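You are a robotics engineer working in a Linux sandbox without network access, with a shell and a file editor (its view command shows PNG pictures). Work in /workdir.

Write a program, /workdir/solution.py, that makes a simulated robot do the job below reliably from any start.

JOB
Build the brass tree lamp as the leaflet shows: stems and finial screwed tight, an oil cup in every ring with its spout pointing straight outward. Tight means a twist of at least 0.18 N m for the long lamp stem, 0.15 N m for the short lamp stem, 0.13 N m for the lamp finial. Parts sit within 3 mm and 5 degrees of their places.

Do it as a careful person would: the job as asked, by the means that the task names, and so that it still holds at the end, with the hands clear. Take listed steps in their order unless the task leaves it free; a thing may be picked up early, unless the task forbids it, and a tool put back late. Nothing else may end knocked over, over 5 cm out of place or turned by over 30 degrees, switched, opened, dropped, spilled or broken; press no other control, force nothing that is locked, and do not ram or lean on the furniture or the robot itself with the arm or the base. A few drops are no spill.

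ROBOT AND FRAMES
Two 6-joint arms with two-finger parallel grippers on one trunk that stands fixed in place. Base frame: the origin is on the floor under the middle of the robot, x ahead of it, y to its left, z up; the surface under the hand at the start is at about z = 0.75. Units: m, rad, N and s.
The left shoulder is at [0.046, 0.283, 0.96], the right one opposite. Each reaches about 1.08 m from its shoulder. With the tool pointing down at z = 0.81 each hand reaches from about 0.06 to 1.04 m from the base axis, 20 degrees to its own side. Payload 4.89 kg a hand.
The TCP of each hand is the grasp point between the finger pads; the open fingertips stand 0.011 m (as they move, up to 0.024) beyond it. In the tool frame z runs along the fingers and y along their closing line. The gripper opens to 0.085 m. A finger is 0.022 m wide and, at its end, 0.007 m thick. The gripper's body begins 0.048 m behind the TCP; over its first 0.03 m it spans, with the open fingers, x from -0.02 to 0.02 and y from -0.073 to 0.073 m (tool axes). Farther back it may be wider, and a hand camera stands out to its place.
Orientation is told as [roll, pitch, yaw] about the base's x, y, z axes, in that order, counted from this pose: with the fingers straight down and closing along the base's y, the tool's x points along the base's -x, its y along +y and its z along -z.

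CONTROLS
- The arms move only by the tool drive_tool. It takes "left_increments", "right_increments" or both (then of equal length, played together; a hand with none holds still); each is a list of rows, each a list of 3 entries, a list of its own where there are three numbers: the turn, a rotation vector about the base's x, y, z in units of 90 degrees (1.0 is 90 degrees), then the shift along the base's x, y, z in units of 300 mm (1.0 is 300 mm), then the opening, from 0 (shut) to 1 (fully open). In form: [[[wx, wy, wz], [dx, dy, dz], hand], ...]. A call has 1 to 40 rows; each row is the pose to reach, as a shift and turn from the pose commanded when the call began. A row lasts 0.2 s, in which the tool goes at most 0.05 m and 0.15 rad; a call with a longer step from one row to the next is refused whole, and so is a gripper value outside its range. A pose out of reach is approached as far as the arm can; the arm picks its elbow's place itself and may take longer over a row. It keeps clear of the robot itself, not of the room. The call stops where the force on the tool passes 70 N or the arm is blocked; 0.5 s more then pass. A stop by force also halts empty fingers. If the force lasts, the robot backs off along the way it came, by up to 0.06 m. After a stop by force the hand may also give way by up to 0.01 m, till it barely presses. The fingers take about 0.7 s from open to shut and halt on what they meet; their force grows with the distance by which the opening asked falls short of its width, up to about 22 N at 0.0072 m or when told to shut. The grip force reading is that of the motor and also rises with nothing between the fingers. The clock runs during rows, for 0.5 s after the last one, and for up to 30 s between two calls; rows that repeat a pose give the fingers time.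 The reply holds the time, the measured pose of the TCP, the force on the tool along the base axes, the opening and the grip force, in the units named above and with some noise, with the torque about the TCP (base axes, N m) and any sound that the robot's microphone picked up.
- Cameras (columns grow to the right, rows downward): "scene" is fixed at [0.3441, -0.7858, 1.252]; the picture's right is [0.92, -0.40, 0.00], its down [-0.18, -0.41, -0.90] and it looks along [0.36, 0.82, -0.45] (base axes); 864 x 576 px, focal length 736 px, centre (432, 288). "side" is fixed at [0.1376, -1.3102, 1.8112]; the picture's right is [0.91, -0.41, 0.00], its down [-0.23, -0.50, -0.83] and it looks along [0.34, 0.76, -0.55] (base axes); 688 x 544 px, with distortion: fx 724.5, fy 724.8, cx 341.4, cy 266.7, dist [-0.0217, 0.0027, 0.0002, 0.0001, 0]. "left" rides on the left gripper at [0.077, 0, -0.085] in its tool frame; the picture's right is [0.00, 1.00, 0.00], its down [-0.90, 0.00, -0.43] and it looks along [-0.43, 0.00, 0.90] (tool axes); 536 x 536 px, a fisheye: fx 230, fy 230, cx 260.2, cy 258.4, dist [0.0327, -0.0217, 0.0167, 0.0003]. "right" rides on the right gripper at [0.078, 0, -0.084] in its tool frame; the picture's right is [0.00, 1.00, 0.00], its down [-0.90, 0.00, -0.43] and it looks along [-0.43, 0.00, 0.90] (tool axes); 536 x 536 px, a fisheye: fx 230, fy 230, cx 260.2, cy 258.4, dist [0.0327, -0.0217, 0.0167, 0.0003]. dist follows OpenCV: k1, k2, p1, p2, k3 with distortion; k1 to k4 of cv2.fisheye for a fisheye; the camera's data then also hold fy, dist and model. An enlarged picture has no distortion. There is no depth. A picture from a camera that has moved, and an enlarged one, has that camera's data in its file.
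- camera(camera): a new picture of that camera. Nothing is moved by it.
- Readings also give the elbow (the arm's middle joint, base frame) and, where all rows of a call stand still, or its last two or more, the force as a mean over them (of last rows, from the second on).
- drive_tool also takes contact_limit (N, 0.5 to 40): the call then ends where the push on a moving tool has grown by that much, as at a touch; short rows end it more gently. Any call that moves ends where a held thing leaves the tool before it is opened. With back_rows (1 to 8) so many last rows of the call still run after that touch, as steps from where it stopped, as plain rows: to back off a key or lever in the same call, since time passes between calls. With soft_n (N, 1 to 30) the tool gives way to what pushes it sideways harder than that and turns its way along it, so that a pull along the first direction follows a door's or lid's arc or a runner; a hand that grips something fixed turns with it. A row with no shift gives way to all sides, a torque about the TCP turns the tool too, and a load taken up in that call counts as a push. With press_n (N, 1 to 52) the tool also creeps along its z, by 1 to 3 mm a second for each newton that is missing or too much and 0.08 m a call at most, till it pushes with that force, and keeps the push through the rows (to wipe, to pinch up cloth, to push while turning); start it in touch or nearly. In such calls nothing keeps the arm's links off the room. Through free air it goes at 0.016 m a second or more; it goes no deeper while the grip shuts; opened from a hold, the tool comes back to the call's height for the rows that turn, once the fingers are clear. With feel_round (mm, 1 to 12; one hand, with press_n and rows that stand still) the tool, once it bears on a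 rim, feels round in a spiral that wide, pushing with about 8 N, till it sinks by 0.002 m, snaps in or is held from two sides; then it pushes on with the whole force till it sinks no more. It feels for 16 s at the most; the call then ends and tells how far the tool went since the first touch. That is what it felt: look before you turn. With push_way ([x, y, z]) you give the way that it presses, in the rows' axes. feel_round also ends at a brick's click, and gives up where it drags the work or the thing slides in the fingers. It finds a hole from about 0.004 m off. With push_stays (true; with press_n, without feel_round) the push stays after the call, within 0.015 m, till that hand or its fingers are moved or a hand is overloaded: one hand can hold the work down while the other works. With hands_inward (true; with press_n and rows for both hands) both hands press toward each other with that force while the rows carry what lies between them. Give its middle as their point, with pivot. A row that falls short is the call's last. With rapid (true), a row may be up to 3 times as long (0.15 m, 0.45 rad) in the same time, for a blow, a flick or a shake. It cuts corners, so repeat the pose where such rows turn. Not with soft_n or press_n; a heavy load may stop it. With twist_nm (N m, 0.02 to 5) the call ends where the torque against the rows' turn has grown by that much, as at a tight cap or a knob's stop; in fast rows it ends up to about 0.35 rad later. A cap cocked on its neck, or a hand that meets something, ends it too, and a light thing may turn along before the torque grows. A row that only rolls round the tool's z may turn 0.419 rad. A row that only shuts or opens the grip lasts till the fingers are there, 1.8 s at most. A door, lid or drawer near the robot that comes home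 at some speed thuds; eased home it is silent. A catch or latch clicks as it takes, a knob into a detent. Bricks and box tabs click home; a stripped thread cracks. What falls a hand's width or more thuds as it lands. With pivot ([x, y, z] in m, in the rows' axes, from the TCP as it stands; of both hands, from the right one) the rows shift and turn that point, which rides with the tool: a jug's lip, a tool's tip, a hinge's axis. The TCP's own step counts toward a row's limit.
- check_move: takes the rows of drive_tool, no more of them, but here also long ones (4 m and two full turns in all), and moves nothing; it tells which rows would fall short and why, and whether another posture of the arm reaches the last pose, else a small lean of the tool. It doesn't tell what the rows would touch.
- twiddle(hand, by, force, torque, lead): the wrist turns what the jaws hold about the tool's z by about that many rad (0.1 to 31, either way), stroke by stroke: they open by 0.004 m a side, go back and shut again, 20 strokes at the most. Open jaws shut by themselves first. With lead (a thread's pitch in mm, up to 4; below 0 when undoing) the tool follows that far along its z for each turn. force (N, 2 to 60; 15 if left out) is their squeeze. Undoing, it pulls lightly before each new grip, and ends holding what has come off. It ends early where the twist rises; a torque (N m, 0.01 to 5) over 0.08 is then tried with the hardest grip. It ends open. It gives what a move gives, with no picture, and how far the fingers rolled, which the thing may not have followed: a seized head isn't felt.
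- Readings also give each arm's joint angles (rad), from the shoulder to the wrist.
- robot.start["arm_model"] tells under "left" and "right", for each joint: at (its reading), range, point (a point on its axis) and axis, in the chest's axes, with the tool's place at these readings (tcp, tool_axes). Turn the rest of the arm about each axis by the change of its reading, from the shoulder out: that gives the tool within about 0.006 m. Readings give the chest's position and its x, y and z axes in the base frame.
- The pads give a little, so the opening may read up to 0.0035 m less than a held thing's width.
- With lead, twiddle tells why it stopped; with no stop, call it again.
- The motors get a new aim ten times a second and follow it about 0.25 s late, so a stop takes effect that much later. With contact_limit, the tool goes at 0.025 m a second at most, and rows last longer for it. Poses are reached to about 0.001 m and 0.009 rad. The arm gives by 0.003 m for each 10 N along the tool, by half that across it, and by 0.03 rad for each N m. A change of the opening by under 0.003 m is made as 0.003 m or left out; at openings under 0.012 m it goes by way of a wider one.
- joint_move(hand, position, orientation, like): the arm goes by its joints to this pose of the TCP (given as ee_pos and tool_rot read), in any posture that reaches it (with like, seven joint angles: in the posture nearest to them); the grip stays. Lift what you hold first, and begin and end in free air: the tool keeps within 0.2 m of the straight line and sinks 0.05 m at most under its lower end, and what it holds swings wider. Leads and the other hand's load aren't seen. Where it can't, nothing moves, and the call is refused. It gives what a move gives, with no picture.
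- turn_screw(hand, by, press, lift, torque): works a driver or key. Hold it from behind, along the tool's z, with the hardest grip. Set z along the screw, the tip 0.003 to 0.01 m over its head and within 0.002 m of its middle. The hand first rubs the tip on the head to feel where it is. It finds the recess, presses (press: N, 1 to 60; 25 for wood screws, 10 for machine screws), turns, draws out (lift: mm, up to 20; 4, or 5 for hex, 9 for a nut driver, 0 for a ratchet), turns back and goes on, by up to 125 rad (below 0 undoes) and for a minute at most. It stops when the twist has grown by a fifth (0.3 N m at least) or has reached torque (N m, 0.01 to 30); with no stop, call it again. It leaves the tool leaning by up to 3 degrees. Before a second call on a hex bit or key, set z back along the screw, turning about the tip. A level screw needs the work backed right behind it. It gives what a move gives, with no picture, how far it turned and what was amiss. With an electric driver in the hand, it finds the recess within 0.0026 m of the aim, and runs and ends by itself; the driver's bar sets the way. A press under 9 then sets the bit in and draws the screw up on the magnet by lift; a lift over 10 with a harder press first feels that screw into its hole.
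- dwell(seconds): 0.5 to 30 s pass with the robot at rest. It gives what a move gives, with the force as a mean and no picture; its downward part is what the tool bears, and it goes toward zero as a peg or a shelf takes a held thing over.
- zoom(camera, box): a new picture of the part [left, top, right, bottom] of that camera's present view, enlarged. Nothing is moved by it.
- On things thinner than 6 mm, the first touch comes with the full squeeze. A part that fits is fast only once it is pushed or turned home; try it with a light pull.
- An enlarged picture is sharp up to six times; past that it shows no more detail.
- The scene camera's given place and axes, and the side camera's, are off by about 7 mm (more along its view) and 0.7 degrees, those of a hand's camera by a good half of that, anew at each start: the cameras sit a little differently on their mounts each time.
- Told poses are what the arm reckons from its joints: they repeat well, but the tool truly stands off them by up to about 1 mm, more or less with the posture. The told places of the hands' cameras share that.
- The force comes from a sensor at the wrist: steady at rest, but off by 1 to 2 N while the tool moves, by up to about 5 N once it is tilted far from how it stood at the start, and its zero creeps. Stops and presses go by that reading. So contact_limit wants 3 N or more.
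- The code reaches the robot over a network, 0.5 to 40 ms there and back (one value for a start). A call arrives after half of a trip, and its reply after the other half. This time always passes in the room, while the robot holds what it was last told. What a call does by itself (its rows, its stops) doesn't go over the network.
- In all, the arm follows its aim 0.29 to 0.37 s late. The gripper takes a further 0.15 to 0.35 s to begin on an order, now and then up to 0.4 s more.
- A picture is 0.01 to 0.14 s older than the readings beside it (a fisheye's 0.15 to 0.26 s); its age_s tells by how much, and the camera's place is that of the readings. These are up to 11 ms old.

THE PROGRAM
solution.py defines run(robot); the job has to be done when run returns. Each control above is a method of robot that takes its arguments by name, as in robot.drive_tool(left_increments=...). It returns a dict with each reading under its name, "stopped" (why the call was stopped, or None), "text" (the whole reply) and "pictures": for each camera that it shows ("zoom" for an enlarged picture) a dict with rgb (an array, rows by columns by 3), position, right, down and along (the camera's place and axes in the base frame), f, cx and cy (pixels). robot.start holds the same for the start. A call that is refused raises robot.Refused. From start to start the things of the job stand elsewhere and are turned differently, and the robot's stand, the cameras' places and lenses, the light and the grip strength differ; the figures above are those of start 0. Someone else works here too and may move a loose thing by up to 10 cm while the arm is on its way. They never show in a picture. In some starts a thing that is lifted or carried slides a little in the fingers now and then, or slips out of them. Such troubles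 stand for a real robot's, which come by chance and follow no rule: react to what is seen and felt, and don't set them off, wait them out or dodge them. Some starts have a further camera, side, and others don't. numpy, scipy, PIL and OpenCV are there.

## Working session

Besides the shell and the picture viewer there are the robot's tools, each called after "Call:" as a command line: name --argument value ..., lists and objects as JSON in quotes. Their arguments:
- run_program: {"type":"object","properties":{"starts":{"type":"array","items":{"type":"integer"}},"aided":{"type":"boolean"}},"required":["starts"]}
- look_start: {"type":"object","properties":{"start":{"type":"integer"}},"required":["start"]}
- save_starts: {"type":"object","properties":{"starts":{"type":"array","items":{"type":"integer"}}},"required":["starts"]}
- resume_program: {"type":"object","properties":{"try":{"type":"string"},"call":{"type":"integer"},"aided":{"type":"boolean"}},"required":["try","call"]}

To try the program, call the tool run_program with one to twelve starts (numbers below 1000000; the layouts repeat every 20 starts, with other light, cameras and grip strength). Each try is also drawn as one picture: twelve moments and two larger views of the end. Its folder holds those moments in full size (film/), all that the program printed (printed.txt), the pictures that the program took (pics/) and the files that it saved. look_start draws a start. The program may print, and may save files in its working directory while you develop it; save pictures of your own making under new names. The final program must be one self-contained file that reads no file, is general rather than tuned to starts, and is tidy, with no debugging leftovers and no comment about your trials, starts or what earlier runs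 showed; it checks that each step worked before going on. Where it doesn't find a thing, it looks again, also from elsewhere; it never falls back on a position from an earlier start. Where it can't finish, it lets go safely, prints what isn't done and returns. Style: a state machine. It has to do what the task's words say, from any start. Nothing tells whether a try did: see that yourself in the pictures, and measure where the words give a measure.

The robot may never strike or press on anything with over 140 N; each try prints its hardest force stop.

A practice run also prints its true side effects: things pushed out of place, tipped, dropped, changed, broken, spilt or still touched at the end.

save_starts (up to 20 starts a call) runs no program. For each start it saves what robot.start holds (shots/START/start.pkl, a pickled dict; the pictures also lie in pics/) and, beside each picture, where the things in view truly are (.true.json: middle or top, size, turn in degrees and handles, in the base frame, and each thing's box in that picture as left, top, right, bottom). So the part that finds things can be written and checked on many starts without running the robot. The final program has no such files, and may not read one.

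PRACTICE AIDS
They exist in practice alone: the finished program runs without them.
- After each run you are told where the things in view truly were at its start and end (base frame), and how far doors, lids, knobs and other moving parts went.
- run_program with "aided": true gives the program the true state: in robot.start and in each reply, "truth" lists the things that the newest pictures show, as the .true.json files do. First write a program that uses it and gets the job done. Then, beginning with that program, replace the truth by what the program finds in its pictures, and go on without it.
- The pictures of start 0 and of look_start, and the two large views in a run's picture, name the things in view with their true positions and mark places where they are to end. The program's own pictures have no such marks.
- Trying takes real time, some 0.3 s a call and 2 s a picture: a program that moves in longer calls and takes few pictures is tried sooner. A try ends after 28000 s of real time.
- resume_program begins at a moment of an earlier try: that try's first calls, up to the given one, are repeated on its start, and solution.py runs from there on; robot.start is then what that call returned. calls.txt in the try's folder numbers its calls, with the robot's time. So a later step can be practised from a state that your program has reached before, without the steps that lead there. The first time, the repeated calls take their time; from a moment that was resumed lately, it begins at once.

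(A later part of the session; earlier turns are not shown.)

View /workdir/v/m0.png

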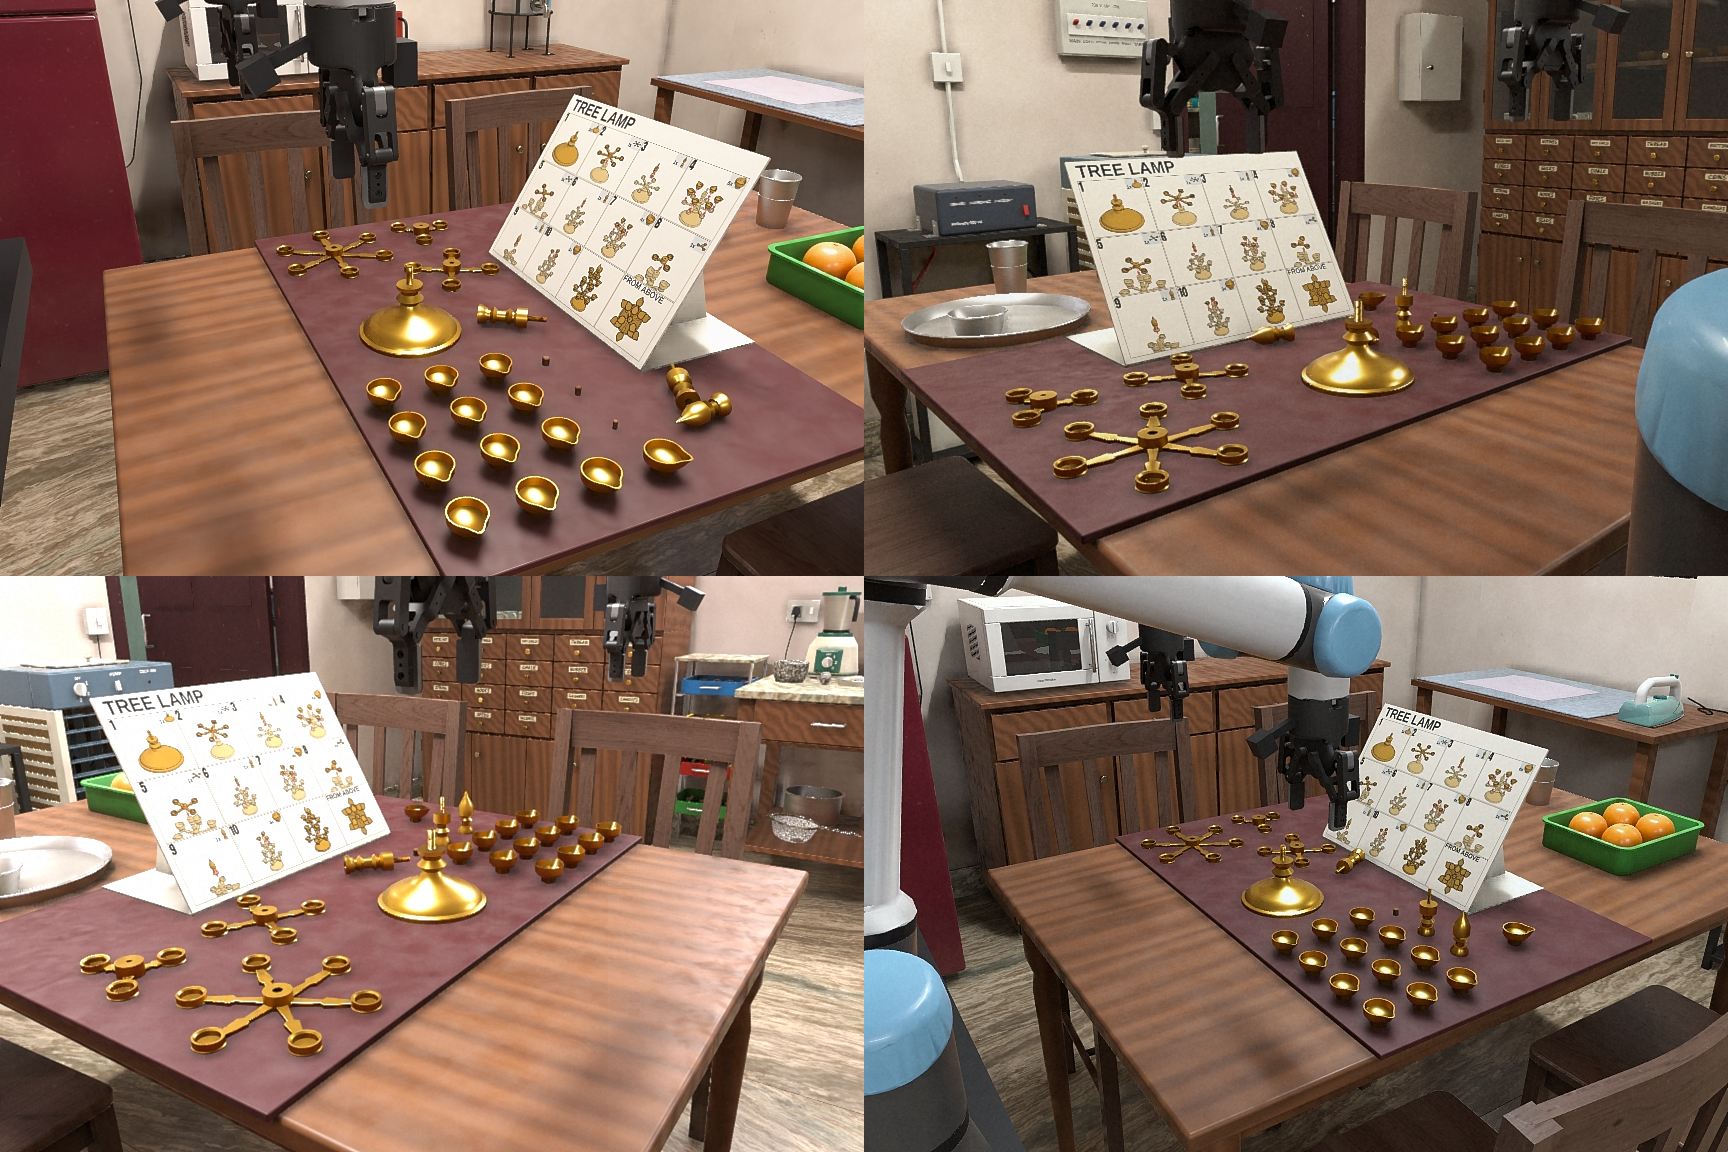

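View /workdir/v/m1.png

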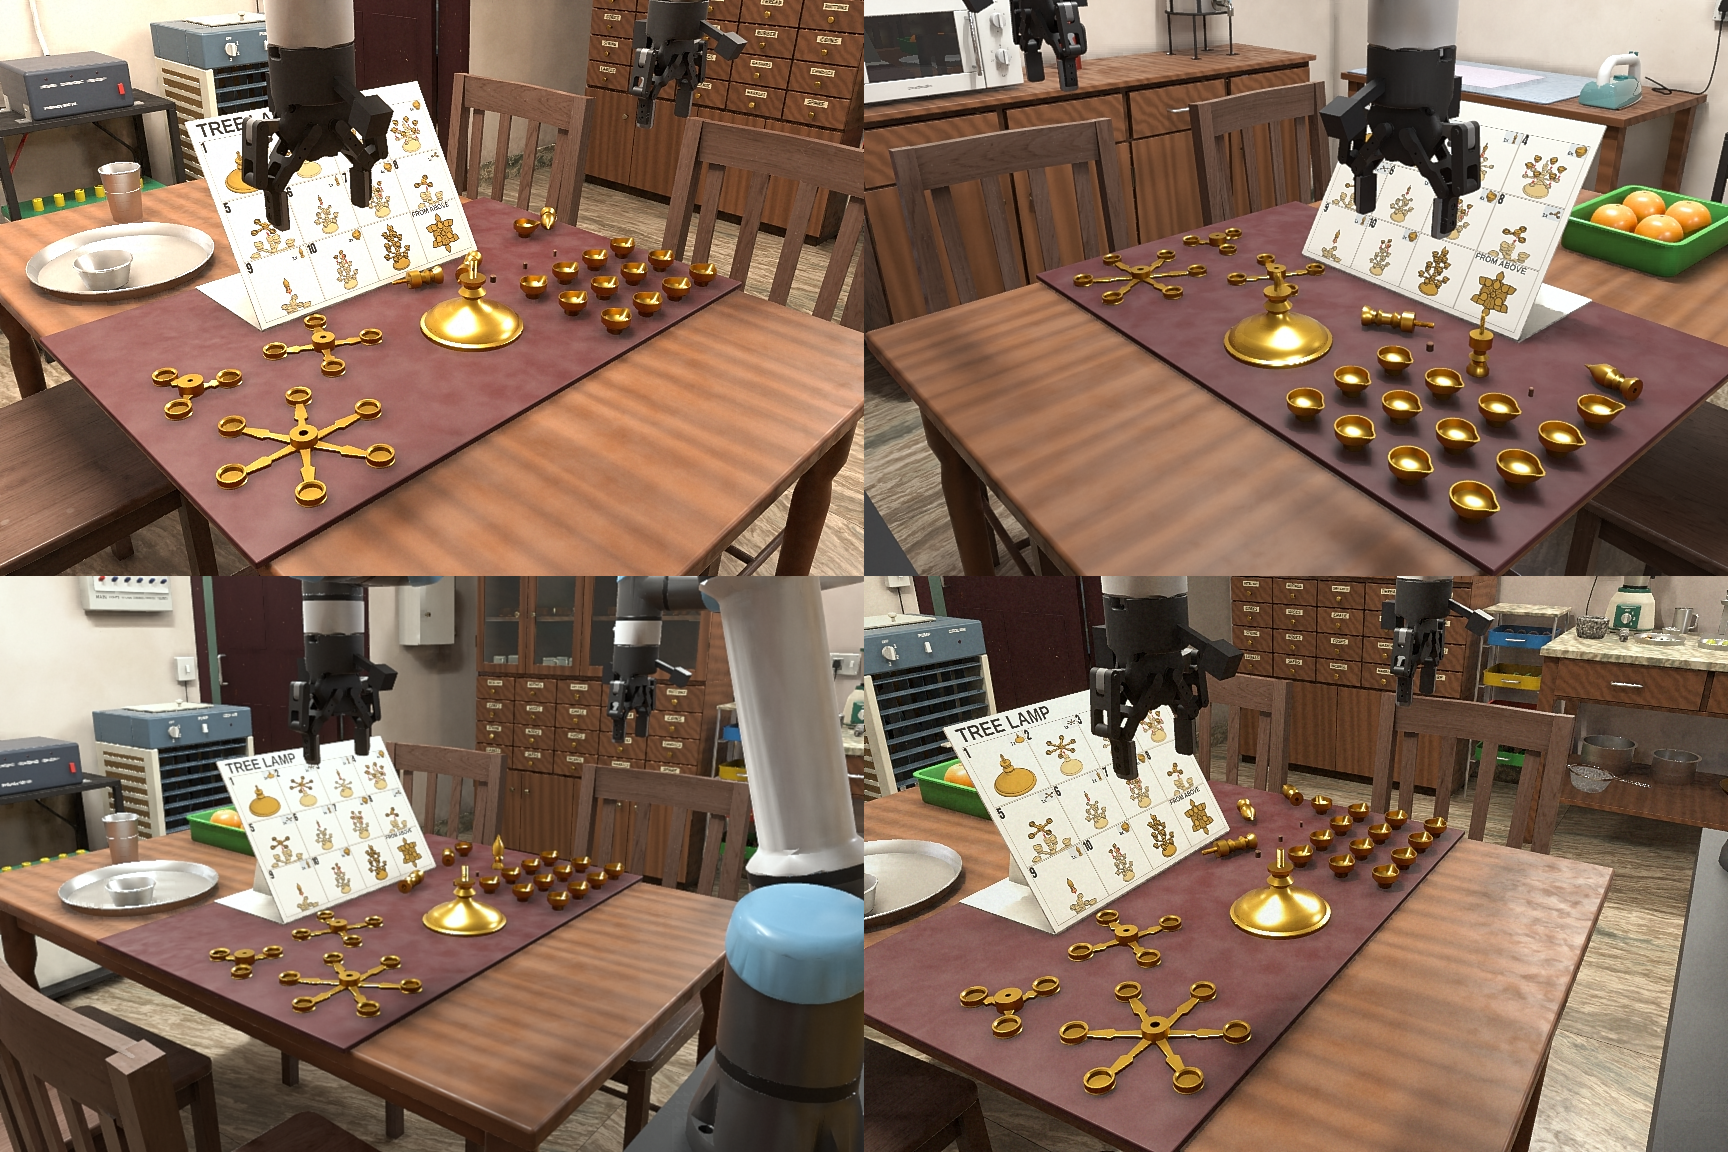

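View /workdir/v/m2.png

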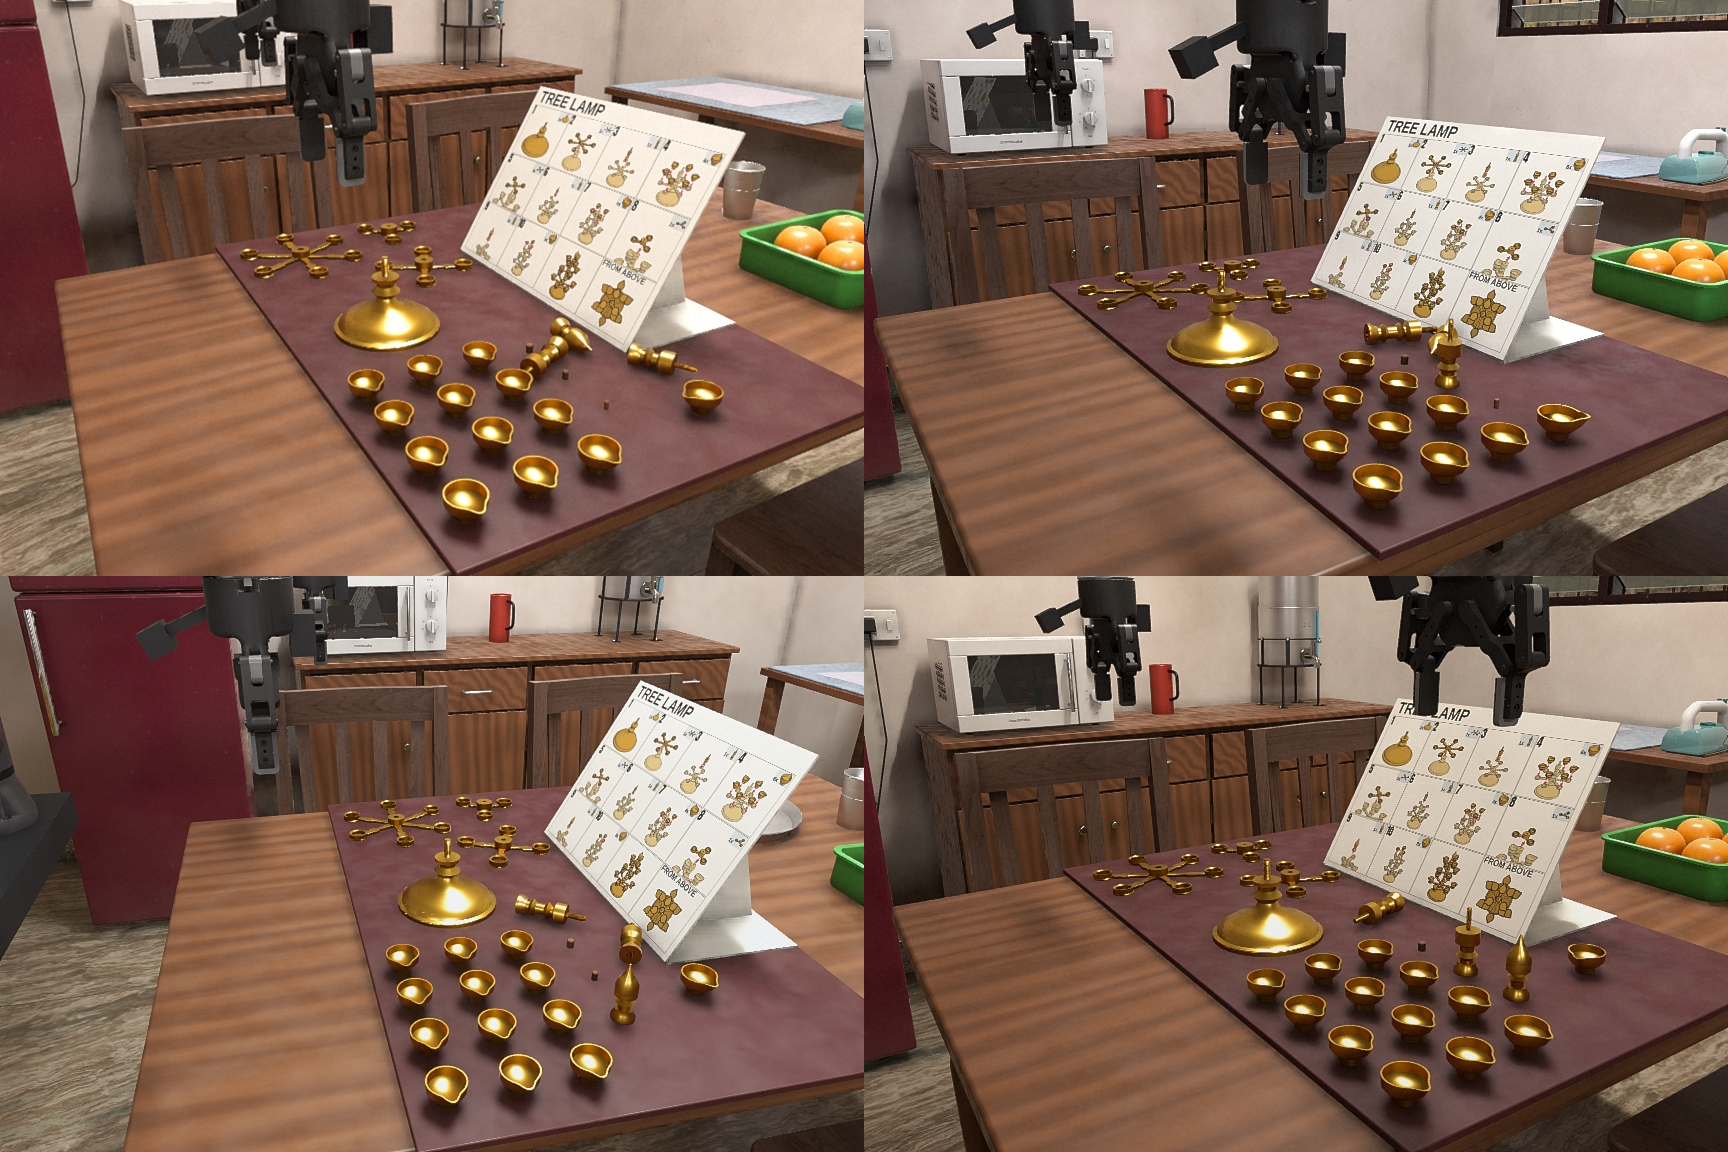

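View /workdir/v/m3.png

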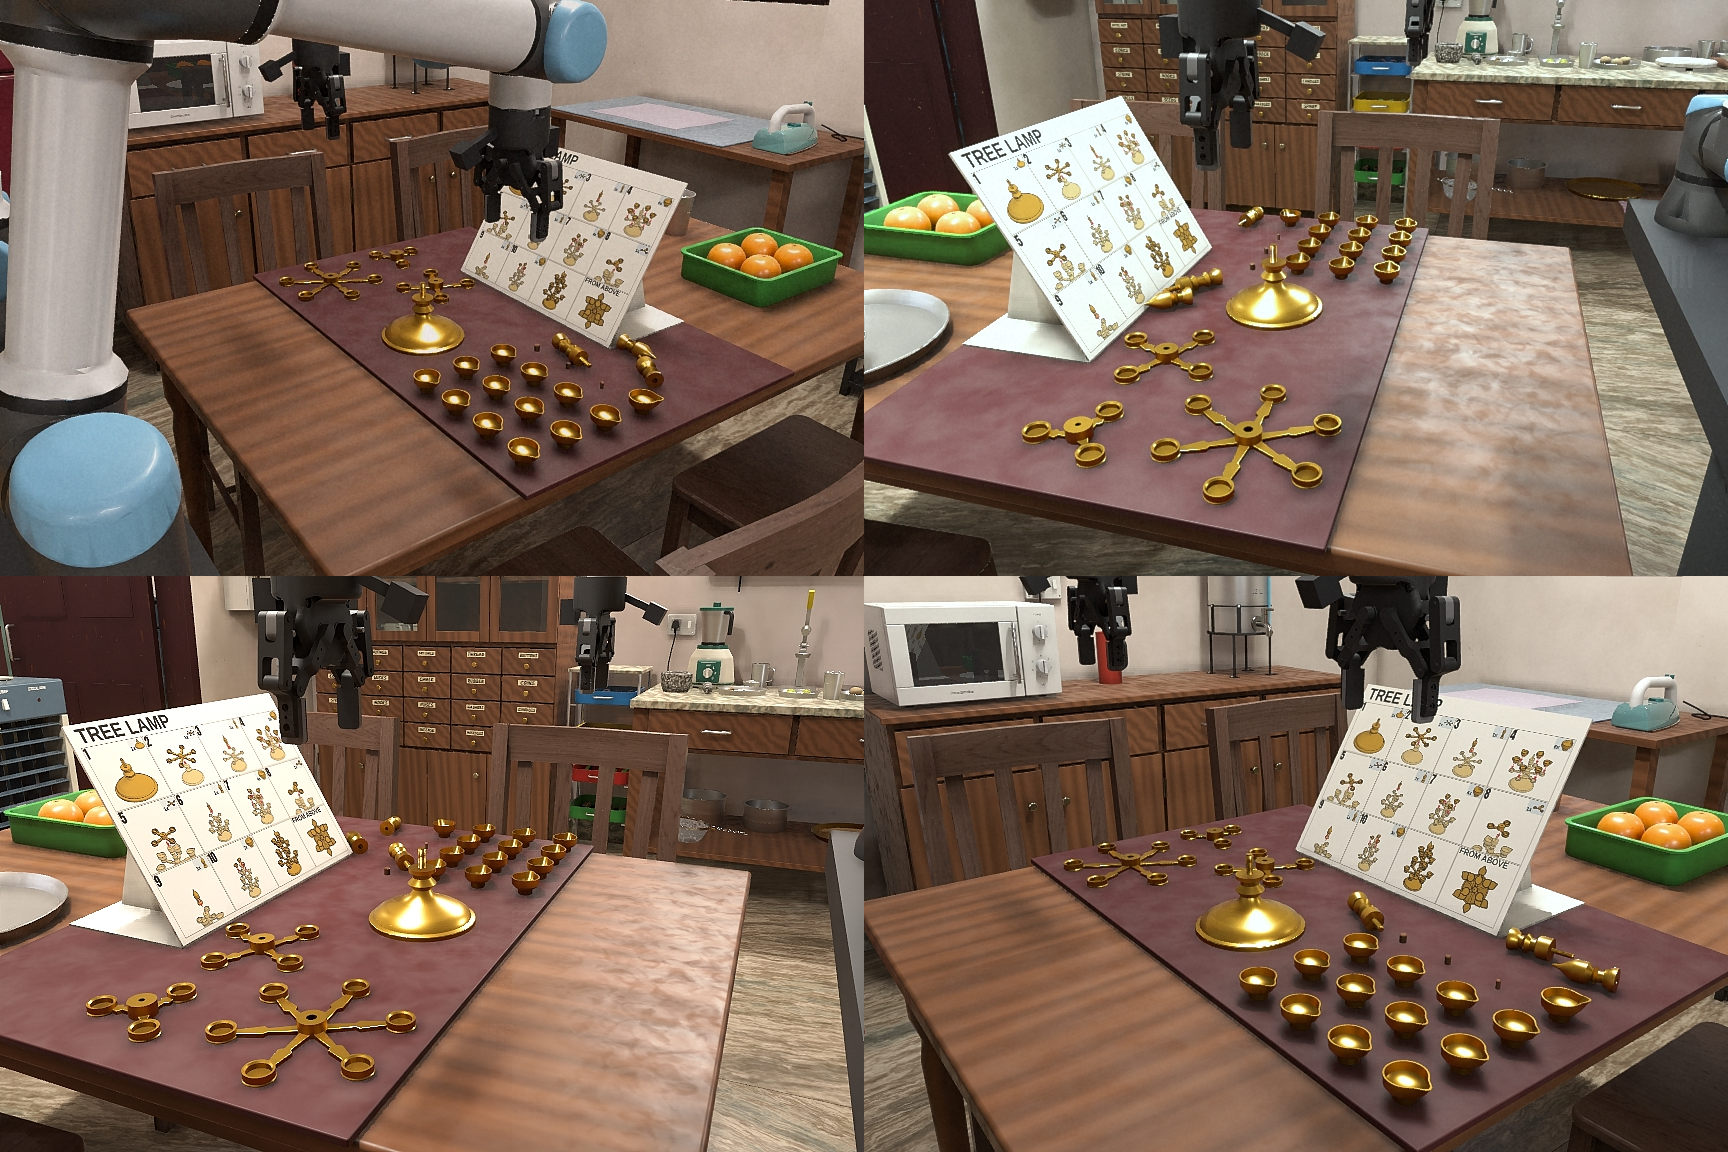

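View /workdir/v/m4.png

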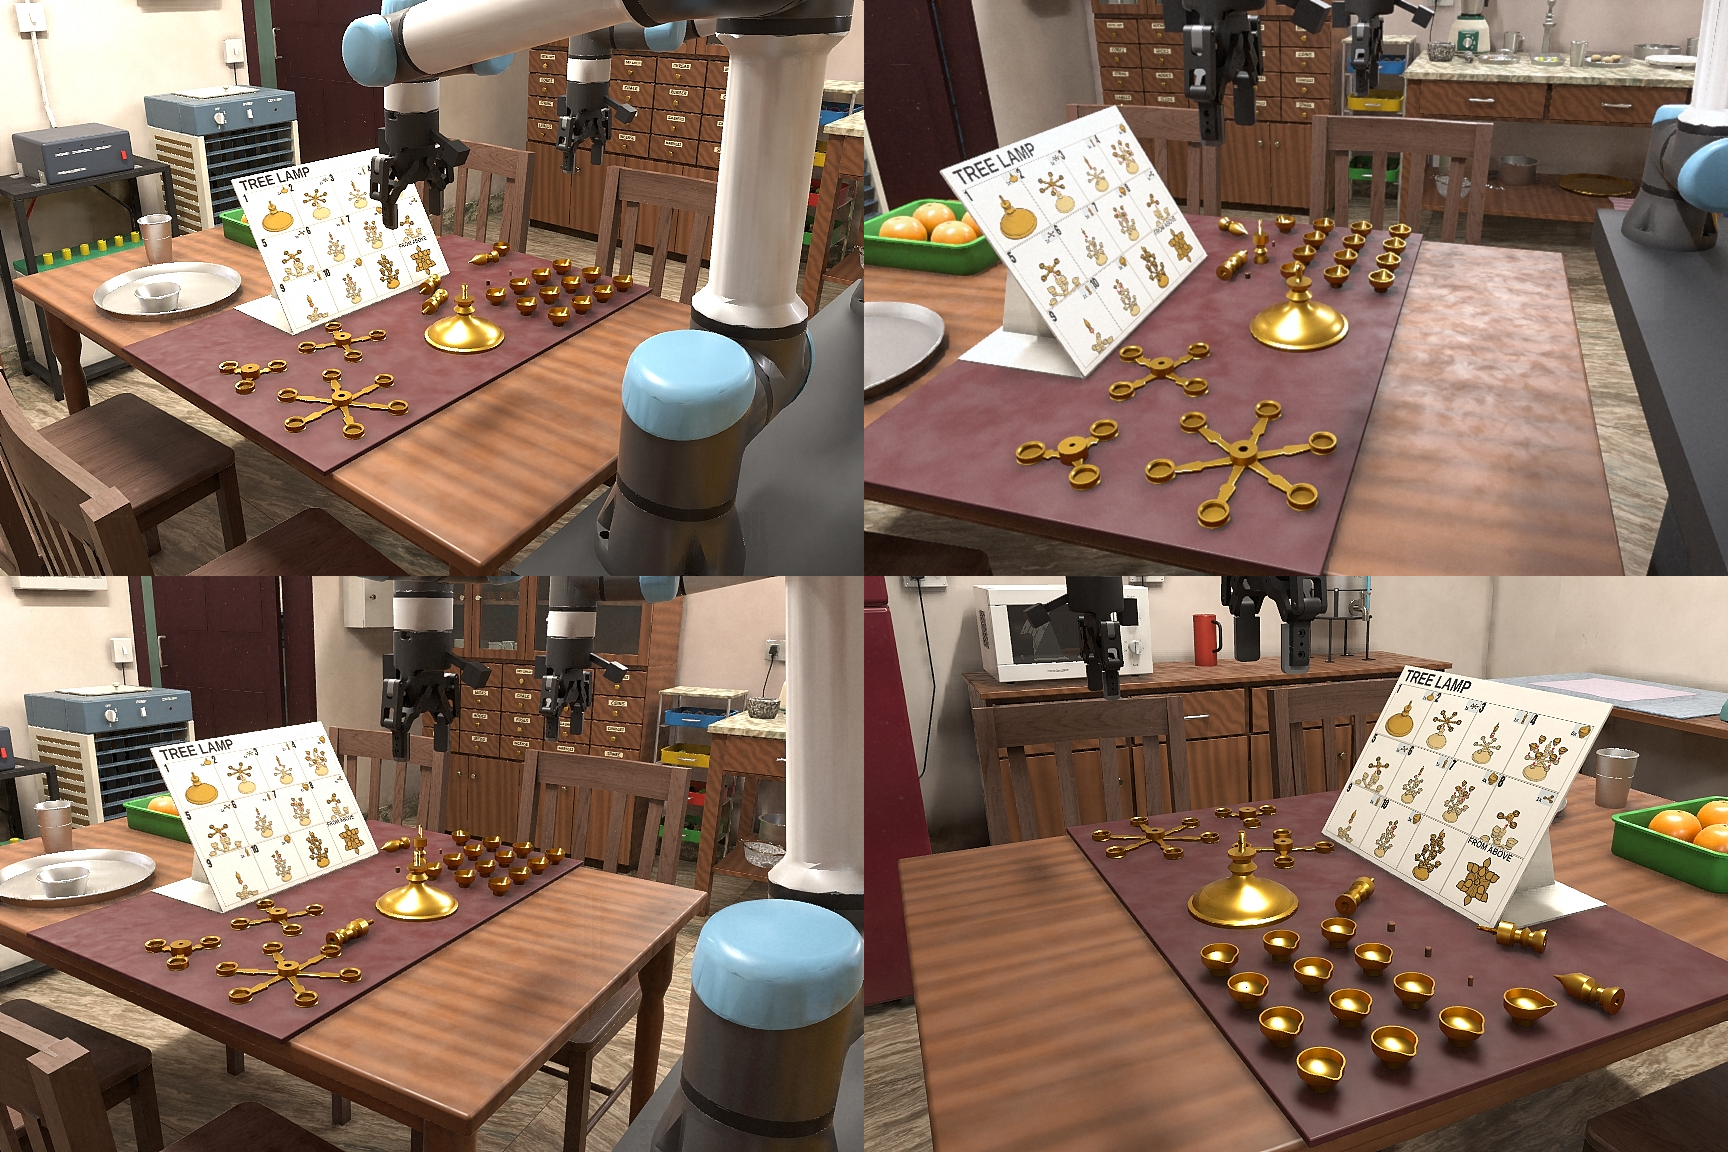

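```bash
cd /workdir; python3 -c "
import json,pickle
for i in range(20):
    T={}
    for c in ['scene','right','left','side']:
        for t in json.load(open(f'shots/{i}/pics/000_{c}.true.json'))['things']:
            T[(t['name'],tuple(t['centre']))]=t
    s=pickle.load(open(f'shots/{i}/start.pkl','rb'))
    print(i,len(T),s['left_ee_pos'],s['right_ee_pos'],s['left_tool_rot'],s['right_tool_rot'])
    cups=[t for t in T.values() if t['name']=='oil cup']
    print('   cups',len(cups),cups[0]['centre'],sorted(set(t['yaw'] for t in cups)))
    print('   ',' | '.join(f\"{t['name'].replace('lamp ','')} {t['centre']} {t['yaw']} {t['tilt']}\"+(str(t['size']) if 'stem' in t['name'] or 'fin' in t['name'] else '') for t in T.values() if t['name']!='oil cup'))
"
cat > solution.py <<'EOF'
import numpy as np, pickle
from PIL import Image
def run(robot):
    print(robot.start.get('truth'))
    def z(cam, box, name):
        r=robot.zoom(camera=cam, box=box)
        p=r['pictures']['zoom']
        print(name,{a:(b if a!='rgb' else b.shape) for a,b in p.items()}, r['t'])
        print([ (t['name'],t['centre'],t['size'],t['yaw'],t['tilt']) for t in r.get('truth',[])] if isinstance(r.get('truth'),list) else r.get('truth'))
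    z('scene',[480,80,780,380],'leaf')
    z('scene',[460,270,580,360],'stem')
    z('scene',[630,350,750,440],'stem2')
    z('scene',[350,240,480,360],'foot')
    z('scene',[270,210,400,290],'tier')
    z('scene',[430,460,570,550],'cup')
EOF
```

```text
0 16 [0.5059, 0.2412, 1.0821] [0.5324, -0.1748, 1.0641] [0.0, 0.0, 0.0] [0.002, -0.002, 0.0]
   cups 12 [0.575, -0.109, 0.772] [-90.0]
    foot [0.67, 0.05, 0.81] -90.0 0 | large tier [0.65, 0.355, 0.767] 0.0 0 | medium tier [0.81, 0.215, 0.767] -70.0 0 | small tier [0.841, 0.398, 0.767] -75.0 0
1 16 [0.6221, 0.2855, 1.0595] [0.5445, -0.1327, 1.0867] [0.0, 0.0, 0.002] [0.0, 0.0, 0.0]
   cups 12 [0.575, -0.109, 0.772] [-90.0]
    foot [0.67, 0.05, 0.81] -90.0 0 | large tier [0.65, 0.355, 0.767] 0.0 0 | medium tier [0.81, 0.215, 0.767] -70.0 0 | small tier [0.841, 0.398, 0.767] -75.0 0
2 16 [0.5572, 0.3264, 1.0772] [0.5933, -0.2268, 1.0371] [0.0, 0.0, 0.0] [0.003, -0.004, 0.0]
   cups 12 [0.625, -0.059, 0.772] [-90.0]
    foot [0.72, 0.1, 0.81] -90.0 0 | large tier [0.7, 0.405, 0.767] 0.0 0 | medium tier [0.86, 0.265, 0.767] -70.0 0 | small tier [0.891, 0.448, 0.767] -75.0 0
3 16 [0.6245, 0.2367, 1.0565] [0.6061, -0.2549, 1.0207] [0.0, 0.0, 0.0] [0.0, 0.0, 0.0]
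   cups 12 [0.625, -0.159, 0.772] [-90.0]
    foot [0.72, 0.0, 0.81] -90.0 0 | large tier [0.7, 0.305, 0.767] 0.0 0 | medium tier [0.86, 0.165, 0.767] -70.0 0 | small tier [0.891, 0.348, 0.767] -75.0 0
4 16 [0.6841, 0.2239, 1.0295] [0.6737, -0.3442, 1.0296] [0.0, 0.0, 0.0] [0.0, -0.002, 0.0]
   cups 12 [0.625, -0.209, 0.772] [-90.0]
    foot [0.769, -0.071, 0.81] 90.0 0 | large tier [0.7, 0.255, 0.767] 0.0 0 | medium tier [0.86, 0.115, 0.767] -70.0 0 | small tier [0.891, 0.298, 0.767] -75.0 0
5 16 [0.526, 0.3188, 1.0868] [0.6042, -0.2045, 1.0175] [0.0, 0.0, 0.0] [0.0, 0.0, 0.0]
   cups 12 [0.575, -0.109, 0.772] [-90.0]
    foot [0.67, 0.05, 0.81] -90.0 0 | large tier [0.65, 0.355, 0.767] 0.0 0 | medium tier [0.81, 0.215, 0.767] -70.0 0 | small tier [0.841, 0.398, 0.767] -75.0 0
6 16 [0.67, 0.3423, 1.088] [0.513, -0.2249, 1.0665] [0.0, 0.0, 0.0] [0.0, -0.002, 0.0]
   cups 12 [0.575, -0.109, 0.772] [-90.0]
    foot [0.67, 0.05, 0.81] -90.0 0 | large tier [0.65, 0.355, 0.767] 0.0 0 | medium tier [0.81, 0.215, 0.767] -70.0 0 | small tier [0.841, 0.398, 0.767] -75.0 0
7 16 [0.6654, 0.2498, 1.0595] [0.5677, -0.2092, 1.0478] [0.0, 0.0, 0.0] [0.0, 0.0, 0.0]
   cups 12 [0.575, -0.159, 0.772] [-90.0]
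    foot [0.67, 0.0, 0.81] -90.0 0 | large tier [0.65, 0.305, 0.767] 0.0 0 | medium tier [0.81, 0.165, 0.767] -70.0 0 | small tier [0.841, 0.348, 0.767] -75.0 0
8 16 [0.6692, 0.3299, 1.0853] [0.5652, -0.2504, 1.0626] [0.0, 0.0, -0.002] [0.0, 0.0, 0.0]
   cups 12 [0.625, -0.159, 0.772] [-94.0, -90.0]
    foot [0.72, 0.0, 0.81] -90.0 0 | large tier [0.7, 0.305, 0.767] 0.0 0 | medium tier [0.86, 0.165, 0.767] -70.0 0 | small tier [0.891, 0.348, 0.767] -75.0 0
9 16 [0.5629, 0.4004, 1.0429] [0.6086, -0.1076, 1.0173] [-0.002, 0.0, 0.0] [0.0, 0.0, 0.002]
   cups 12 [0.625, -0.009, 0.772] [-90.0]
    foot [0.69, 0.169, 0.81] -90.0 0 | large tier [0.7, 0.455, 0.767] 0.0 0 | medium tier [0.86, 0.315, 0.767] -70.0 0 | small tier [0.891, 0.498, 0.767] -75.0 0
10 16 [0.6305, 0.3871, 1.0647] [0.5373, -0.1596, 1.0724] [-0.002, 0.0, 0.0] [0.0, -0.003, 0.0]
   cups 12 [0.675, -0.109, 0.772] [-90.0]
    foot [0.77, 0.05, 0.81] -90.0 0 | large tier [0.75, 0.355, 0.767] 0.0 0 | medium tier [0.91, 0.215, 0.767] -70.0 0 | small tier [0.941, 0.398, 0.767] -75.0 0
11 16 [0.5805, 0.3029, 1.0509] [0.6672, -0.2821, 1.0767] [0.0, 0.0, 0.0] [0.0, -0.001, 0.002]
   cups 12 [0.575, -0.109, 0.772] [-90.0]
    foot [0.67, 0.05, 0.81] -90.0 0 | large tier [0.65, 0.355, 0.767] 0.0 0 | medium tier [0.81, 0.215, 0.767] -70.0 0 | small tier [0.841, 0.398, 0.767] -75.0 0
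12 16 [0.5806, 0.2243, 1.1023] [0.6231, -0.2362, 1.0543] [0.0, -0.002, 0.0] [0.0, 0.0, 0.0]
   cups 12 [0.575, -0.109, 0.772] [-90.0]
    foot [0.67, 0.05, 0.81] -90.0 0 | large tier [0.65, 0.355, 0.767] 0.0 0 | medium tier [0.81, 0.215, 0.767] -70.0 0 | small tier [0.841, 0.398, 0.767] -75.0 0
13 16 [0.682, 0.3033, 1.0648] [0.5593, -0.2072, 1.0997] [0.002, 0.0, -0.002] [0.002, 0.0, 0.0]
   cups 12 [0.575, -0.109, 0.772] [-90.0]
    foot [0.72, 0.035, 0.81] -165.0 0 | large tier [0.65, 0.355, 0.767] 0.0 0 | medium tier [0.81, 0.215, 0.767] -70.0 0 | small tier [0.841, 0.398, 0.767] -75.0 0
14 16 [0.6282, 0.292, 1.0629] [0.5248, -0.3051, 1.0496] [0.0, 0.0, 0.0] [0.0, 0.002, -0.002]
   cups 12 [0.575, -0.159, 0.772] [-90.0]
    foot [0.67, 0.0, 0.81] -90.0 0 | large tier [0.65, 0.305, 0.767] 0.0 0 | medium tier [0.81, 0.165, 0.767] -70.0 0 | small tier [0.841, 0.348, 0.767] -75.0 0
15 16 [0.6026, 0.3042, 1.0834] [0.6475, -0.2089, 1.0835] [0.0, 0.0, 0.0] [0.0, 0.0, 0.0]
   cups 12 [0.575, -0.109, 0.772] [-90.0]
    foot [0.67, 0.05, 0.81] -90.0 0 | large tier [0.65, 0.355, 0.767] 0.0 0 | medium tier [0.81, 0.215, 0.767] -70.0 0 | small tier [0.841, 0.398, 0.767] -75.0 0
16 16 [0.5517, 0.2896, 1.0429] [0.5704, -0.1786, 1.0346] [0.0, 0.0, 0.0] [0.0, -0.002, 0.0]
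   cups 12 [0.525, -0.059, 0.772] [-90.0]
    foot [0.62, 0.1, 0.81] -90.0 0 | large tier [0.6, 0.405, 0.767] 0.0 0 | medium tier [0.76, 0.265, 0.767] -70.0 0 | small tier [0.791, 0.448, 0.767] -75.0 0
17 16 [0.6264, 0.2302, 1.1023] [0.5755, -0.249, 1.0684] [0.0, 0.0, 0.0] [0.0, 0.0, 0.0]
   cups 12 [0.525, -0.159, 0.772] [-90.0]
    foot [0.62, 0.0, 0.81] -90.0 0 | large tier [0.6, 0.305, 0.767] 0.0 0 | medium tier [0.76, 0.165, 0.767] -70.0 0 | small tier [0.791, 0.348, 0.767] -75.0 0
18 16 [0.5688, 0.1692, 1.0749] [0.5285, -0.1852, 1.0596] [0.0, 0.0, 0.0] [-0.002, 0.002, 0.0]
   cups 12 [0.625, -0.159, 0.772] [-90.0]
    foot [0.71, -0.019, 0.81] -80.0 0 | large tier [0.7, 0.306, 0.767] -1.0 0 | medium tier [0.86, 0.165, 0.767] -70.0 0 | small tier [0.891, 0.348, 0.767] -75.0 0
19 16 [0.5272, 0.3707, 1.0107] [0.536, -0.1627, 1.1064] [0.0, 0.0, -0.002] [0.0, 0.0, 0.0]
   cups 12 [0.525, -0.059, 0.772] [-90.0]
    foot [0.62, 0.1, 0.81] -90.0 0 | large tier [0.6, 0.405, 0.767] 0.0 0 | medium tier [0.76, 0.265, 0.767] -70.0 0 | small tier [0.791, 0.448, 0.767] -75.0 0
```

Call:
run_program --starts '[0]' --aided true

```text
start 0: the program crashed; ended at 0 s after 1 calls; force stops 0; side effects: none; picture: runs/002_start0/film.png
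truly, at the start (base frame, m): lamp foot middle [0.67, 0.05, 0.81], turned -90.0 degrees; oil cup middle [0.575, -0.109, 0.772], turned -90.0 degrees; oil cup middle [0.575, -0.184, 0.772], turned -90.0 degrees; oil cup middle [0.575, -0.259, 0.772], turned -90.0 degrees; large lamp tier middle [0.65, 0.355, 0.767], turned 0.0 degrees; oil cup middle [0.649, -0.109, 0.772], turned -90.0 degrees; oil cup middle [0.649, -0.184, 0.772], turned -90.0 degrees; medium lamp tier middle [0.81, 0.215, 0.767], turned -70.0 degrees; oil cup middle [0.575, -0.334, 0.772], turned -90.0 degrees; oil cup middle [0.649, -0.259, 0.772], turned -90.0 degrees; oil cup middle [0.649, -0.334, 0.772], turned -90.0 degrees; oil cup middle [0.723, -0.109, 0.772], turned -90.0 degrees; small lamp tier middle [0.841, 0.398, 0.767], turned -75.0 degrees; oil cup middle [0.723, -0.184, 0.772], turned -90.0 degrees; oil cup middle [0.723, -0.259, 0.772], turned -90.0 degrees; oil cup middle [0.723, -0.334, 0.772], turned -90.0 degrees
truly, at the end (base frame, m): lamp foot middle [0.67, 0.05, 0.81], turned -90.0 degrees; oil cup middle [0.575, -0.109, 0.772], turned -90.0 degrees; oil cup middle [0.575, -0.184, 0.772], turned -90.0 degrees; oil cup middle [0.575, -0.259, 0.772], turned -90.0 degrees; large lamp tier middle [0.65, 0.355, 0.767], turned 0.0 degrees; oil cup middle [0.649, -0.109, 0.772], turned -90.0 degrees; oil cup middle [0.649, -0.184, 0.772], turned -90.0 degrees; medium lamp tier middle [0.81, 0.215, 0.767], turned -70.0 degrees; oil cup middle [0.575, -0.334, 0.772], turned -90.0 degrees; oil cup middle [0.649, -0.259, 0.772], turned -90.0 degrees; oil cup middle [0.649, -0.334, 0.772], turned -90.0 degrees; oil cup middle [0.723, -0.109, 0.772], turned -90.0 degrees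; small lamp tier middle [0.841, 0.398, 0.767], turned -75.0 degrees; oil cup middle [0.723, -0.184, 0.772], turned -90.0 degrees; oil cup middle [0.723, -0.259, 0.772], turned -90.0 degrees; oil cup middle [0.723, -0.334, 0.772], turned -90.0 degrees
], 'size': [0.049, 0.04, 0.026], 'yaw': -90.0, 'tilt': 0, 'foot_top_z': [0.759, 0.785]}, {'name': 'oil cup', 'centre': [0.575, -0.259, 0.772], 'size': [0.049, 0.04, 0.026], 'yaw': -90.0, 'tilt': 0, 'foot_top_z': [0.759, 0.785]}, {'name': 'large lamp tier', 'centre': [0.65, 0.355, 0.767], 'size': [0.183, 0.208, 0.016], 'yaw': 0.0, 'tilt': 0, 'foot_top_z': [0.759, 0.775]}, {'name': 'oil cup', 'centre': [0.649, -0.109, 0.772], 'size': [0.049, 0.04, 0.026], 'yaw': -90.0, 'tilt': 0, 'foot_top_z': [0.759, 0.785]}, {'name': 'oil cup', 'centre': [0.649, -0.184, 0.772], 'size': [0.049, 0.04, 0.026], 'yaw': -90.0, 'tilt': 0, 'foot_top_z': [0.759, 0.785]}, {'name': 'medium lamp tier', 'centre': [0.81, 0.215, 0.767], 'size': [0.122, 0.122, 0.016], 'yaw': -70.0, 'tilt': 0, 'foot_top_z': [0.759, 0.775]}, {'name': 'oil cup', 'centre': [0.575, -0.334, 0.772], 'size': [0.049, 0.04, 0.026], 'yaw': -90.0, 'tilt': 0, 'foot_top_z': [0.759, 0.785]}, {'name': 'oil cup', 'centre': [0.649, -0.259, 0.772], 'size': [0.049, 0.04, 0.026], 'yaw': -90.0, 'tilt': 0, 'foot_top_z': [0.759, 0.785]}, {'name': 'oil cup', 'centre': [0.649, -0.334, 0.772], 'size': [0.049, 0.04, 0.026], 'yaw': -90.0, 'tilt': 0, 'foot_top_z': [0.759, 0.785]}, {'name': 'oil cup', 'centre': [0.723, -0.109, 0.772], 'size': [0.049, 0.04, 0.026], 'yaw': -90.0, 'tilt': 0, 'foot_top_z': [0.759, 0.785]}, {'name': 'small lamp tier', 'centre': [0.841, 0.398, 0.767], 'size': [0.111, 0.1, 0.016], 'yaw': -75.0, 'tilt': 0, 'foot_top_z': [0.759, 0.775]}, {'name': 'oil cup', 'centre': [0.723, -0.184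, 0.772], 'size': [0.049, 0.04, 0.026], 'yaw': -90.0, 'tilt': 0, 'foot_top_z': [0.759, 0.785]}, {'name': 'oil cup', 'centre': [0.723, -0.259, 0.772], 'size': [0.049, 0.04, 0.026], 'yaw': -90.0, 'tilt': 0, 'foot_top_z': [0.759, 0.785]}, {'name': 'oil cup', 'centre': [0.723, -0.334, 0.772], 'size': [0.049, 0.04, 0.026], 'yaw': -90.0, 'tilt': 0, 'foot_top_z': [0.759, 0.785]}]
Traceback (most recent call last):
  File "solution.py", line 10, in run
    z('scene',[480,80,780,380],'leaf')
    ~^^^^^^^^^^^^^^^^^^^^^^^^^^^^^^^^^
  File "solution.py", line 8, in z
    print(name,{a:(b if a!='rgb' else b.shape) for a,b in p.items()}, r['t'])
                                                                      ~^^^^^
KeyError: 't'
```

```bash
cd /workdir; cat > solution.py <<'EOF'
import numpy as np, pickle
from PIL import Image
def run(robot):
    def z(cam, box, name):
        r=robot.zoom(camera=cam, box=box)
        p=r['pictures']['zoom']
        print(name,list(r),{a:(b if a!='rgb' else b.shape) for a,b in p.items()})
    z('scene',[480,80,780,380],'leaf')
    z('scene',[460,270,580,360],'stem')
    z('scene',[630,350,750,440],'stem2')
    z('scene',[350,240,480,360],'foot')
    z('scene',[270,210,400,290],'tier')
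    z('scene',[430,460,570,550],'cup')
    z('right',[150,200,330,380],'hand')
    r=robot.drive_tool(right_increments=[[[0,0,0],[0,0,-0.05],1.0]])
    print(r['text'], list(r), list(r['pictures']))
EOF
```

```text
(no output)
```

Call:
run_program --starts '[0]'

```text
start 0: the program ran to its end; ended at 1 s after 8 calls; force stops 0; side effects: none; picture: runs/003_start0/film.png
truly, at the start (base frame, m): lamp foot middle [0.67, 0.05, 0.81], turned -90.0 degrees; oil cup middle [0.575, -0.109, 0.772], turned -90.0 degrees; oil cup middle [0.575, -0.184, 0.772], turned -90.0 degrees; oil cup middle [0.575, -0.259, 0.772], turned -90.0 degrees; large lamp tier middle [0.65, 0.355, 0.767], turned 0.0 degrees; oil cup middle [0.649, -0.109, 0.772], turned -90.0 degrees; oil cup middle [0.649, -0.184, 0.772], turned -90.0 degrees; medium lamp tier middle [0.81, 0.215, 0.767], turned -70.0 degrees; oil cup middle [0.575, -0.334, 0.772], turned -90.0 degrees; oil cup middle [0.649, -0.259, 0.772], turned -90.0 degrees; oil cup middle [0.649, -0.334, 0.772], turned -90.0 degrees; oil cup middle [0.723, -0.109, 0.772], turned -90.0 degrees; small lamp tier middle [0.841, 0.398, 0.767], turned -75.0 degrees; oil cup middle [0.723, -0.184, 0.772], turned -90.0 degrees; oil cup middle [0.723, -0.259, 0.772], turned -90.0 degrees; oil cup middle [0.723, -0.334, 0.772], turned -90.0 degrees
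truly, at the end (base frame, m): lamp foot middle [0.67, 0.05, 0.81], turned -90.0 degrees; oil cup middle [0.575, -0.109, 0.772], turned -90.0 degrees; oil cup middle [0.575, -0.184, 0.772], turned -90.0 degrees; oil cup middle [0.575, -0.259, 0.772], turned -90.0 degrees; large lamp tier middle [0.65, 0.355, 0.767], turned 0.0 degrees; oil cup middle [0.649, -0.109, 0.772], turned -90.0 degrees; oil cup middle [0.649, -0.184, 0.772], turned -90.0 degrees; medium lamp tier middle [0.81, 0.215, 0.767], turned -70.0 degrees; oil cup middle [0.575, -0.334, 0.772], turned -90.0 degrees; oil cup middle [0.649, -0.259, 0.772], turned -90.0 degrees; oil cup middle [0.649, -0.334, 0.772], turned -90.0 degrees; oil cup middle [0.723, -0.109, 0.772], turned -90.0 degrees; small lamp tier middle [0.841, 0.398, 0.767], turned -75.0 degrees; oil cup middle [0.723, -0.184, 0.772], turned -90.0 degrees; oil cup middle [0.723, -0.259, 0.772], turned -90.0 degrees; oil cup middle [0.723, -0.334, 0.772], turned -90.0 degrees
 'pictures'] {'position': array([ 0.3441, -0.7858,  1.252 ]), 'right': array([ 0.9165, -0.4   ,  0.    ]), 'down': array([-0.1784, -0.4086, -0.8951]), 'along': array([ 0.3581,  0.8204, -0.4459]), 'f': 3535.0, 'cx': 513.6, 'cy': 230.4, 'age_s': 0.096, 'rgb': (576, 864, 3)}
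tier ['stopped', 'text', '6.65 times; it has an f, cx and cy of its own', 'pictures'] {'position': array([ 0.3441, -0.7858,  1.252 ]), 'right': array([ 0.9165, -0.4   ,  0.    ]), 'down': array([-0.1784, -0.4086, -0.8951]), 'along': array([ 0.3581,  0.8204, -0.4459]), 'f': 4894.6, 'cx': 1076.7, 'cy': 540.6, 'age_s': 0.059, 'rgb': (576, 864, 3)}
cup ['stopped', 'text', '6.17 times; it has an f, cx and cy of its own', 'pictures'] {'position': array([ 0.3441, -0.7858,  1.252 ]), 'right': array([ 0.9165, -0.4   ,  0.    ]), 'down': array([-0.1784, -0.4086, -0.8951]), 'along': array([ 0.3581,  0.8204, -0.4459]), 'f': 4545.0, 'cx': 12.3, 'cy': -1051.2, 'age_s': 0.089, 'rgb': (576, 864, 3)}
hand ['stopped', 'text', '2.55 times; it has an f, cx and cy of its own', 'pictures'] {'position': array([ 0.4554, -0.1756,  1.148 ]), 'right': array([-3.0e-04,  1.0e+00,  1.3e-03]), 'down': array([ 9.017e-01, -2.000e-04,  4.324e-01]), 'along': array([ 0.4324,  0.0013, -0.9017]), 'f': 586.4, 'cx': 334.5, 'cy': 165.1, 'age_s': 0.172, 'rgb': (536, 536, 3)}
t: 1.1
left_ee_pos: [0.5059, 0.2412, 1.0821]
left_tool_rot: [0.0, 0.0, 0.0]
left_contact_force: [0.2, -0.1, -0.1]
left_torque: [0.01, 0.02, -0.01]
left_opening: 0.0853
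left_gripper_force: 0.1
left_joint angles: [0.099, -0.061, 0.0, 1.785, 1.724, 1.571, 0.099]
left_elbow: [0.034, 0.4159, 1.3842]
right_ee_pos: [0.5325, -0.1747, 1.049]
right_tool_rot: [0.002, -0.002, 0.0]
right_contact_force: [0.0, 0.8, 0.4]
right_torque: [-0.11, 0.0, 0.01]
right_opening: 0.0853
right_gripper_force: 0.1
right_joint angles: [0.223, 0.08, 0.0, 1.73, 1.812, 1.571, 0.223]
right_elbow: [0.092, -0.406, 1.3838]
right joints allow a turn about the tool's z of: [2.793, -3.142]
chest position: [0.0001, 0.0001, 0.9601]
chest axes: [[1.0, 0.0, 0.0], [0.0, 1.0, 0.0], [0.0, 0.0, 1.0]] ['stopped', 'text', 't', 'left_ee_pos', 'left_tool_rot', 'left_contact_force', 'left_torque', 'left_opening', 'left_gripper_force', 'left_joint angles', 'left_elbow', 'right_ee_pos', 'right_tool_rot', 'right_contact_force', 'right_torque', 'right_opening', 'right_gripper_force', 'right_joint angles', 'right_elbow', "right joints allow a turn about the tool's z of", 'chest position', 'chest axes', 'pictures'] []
```

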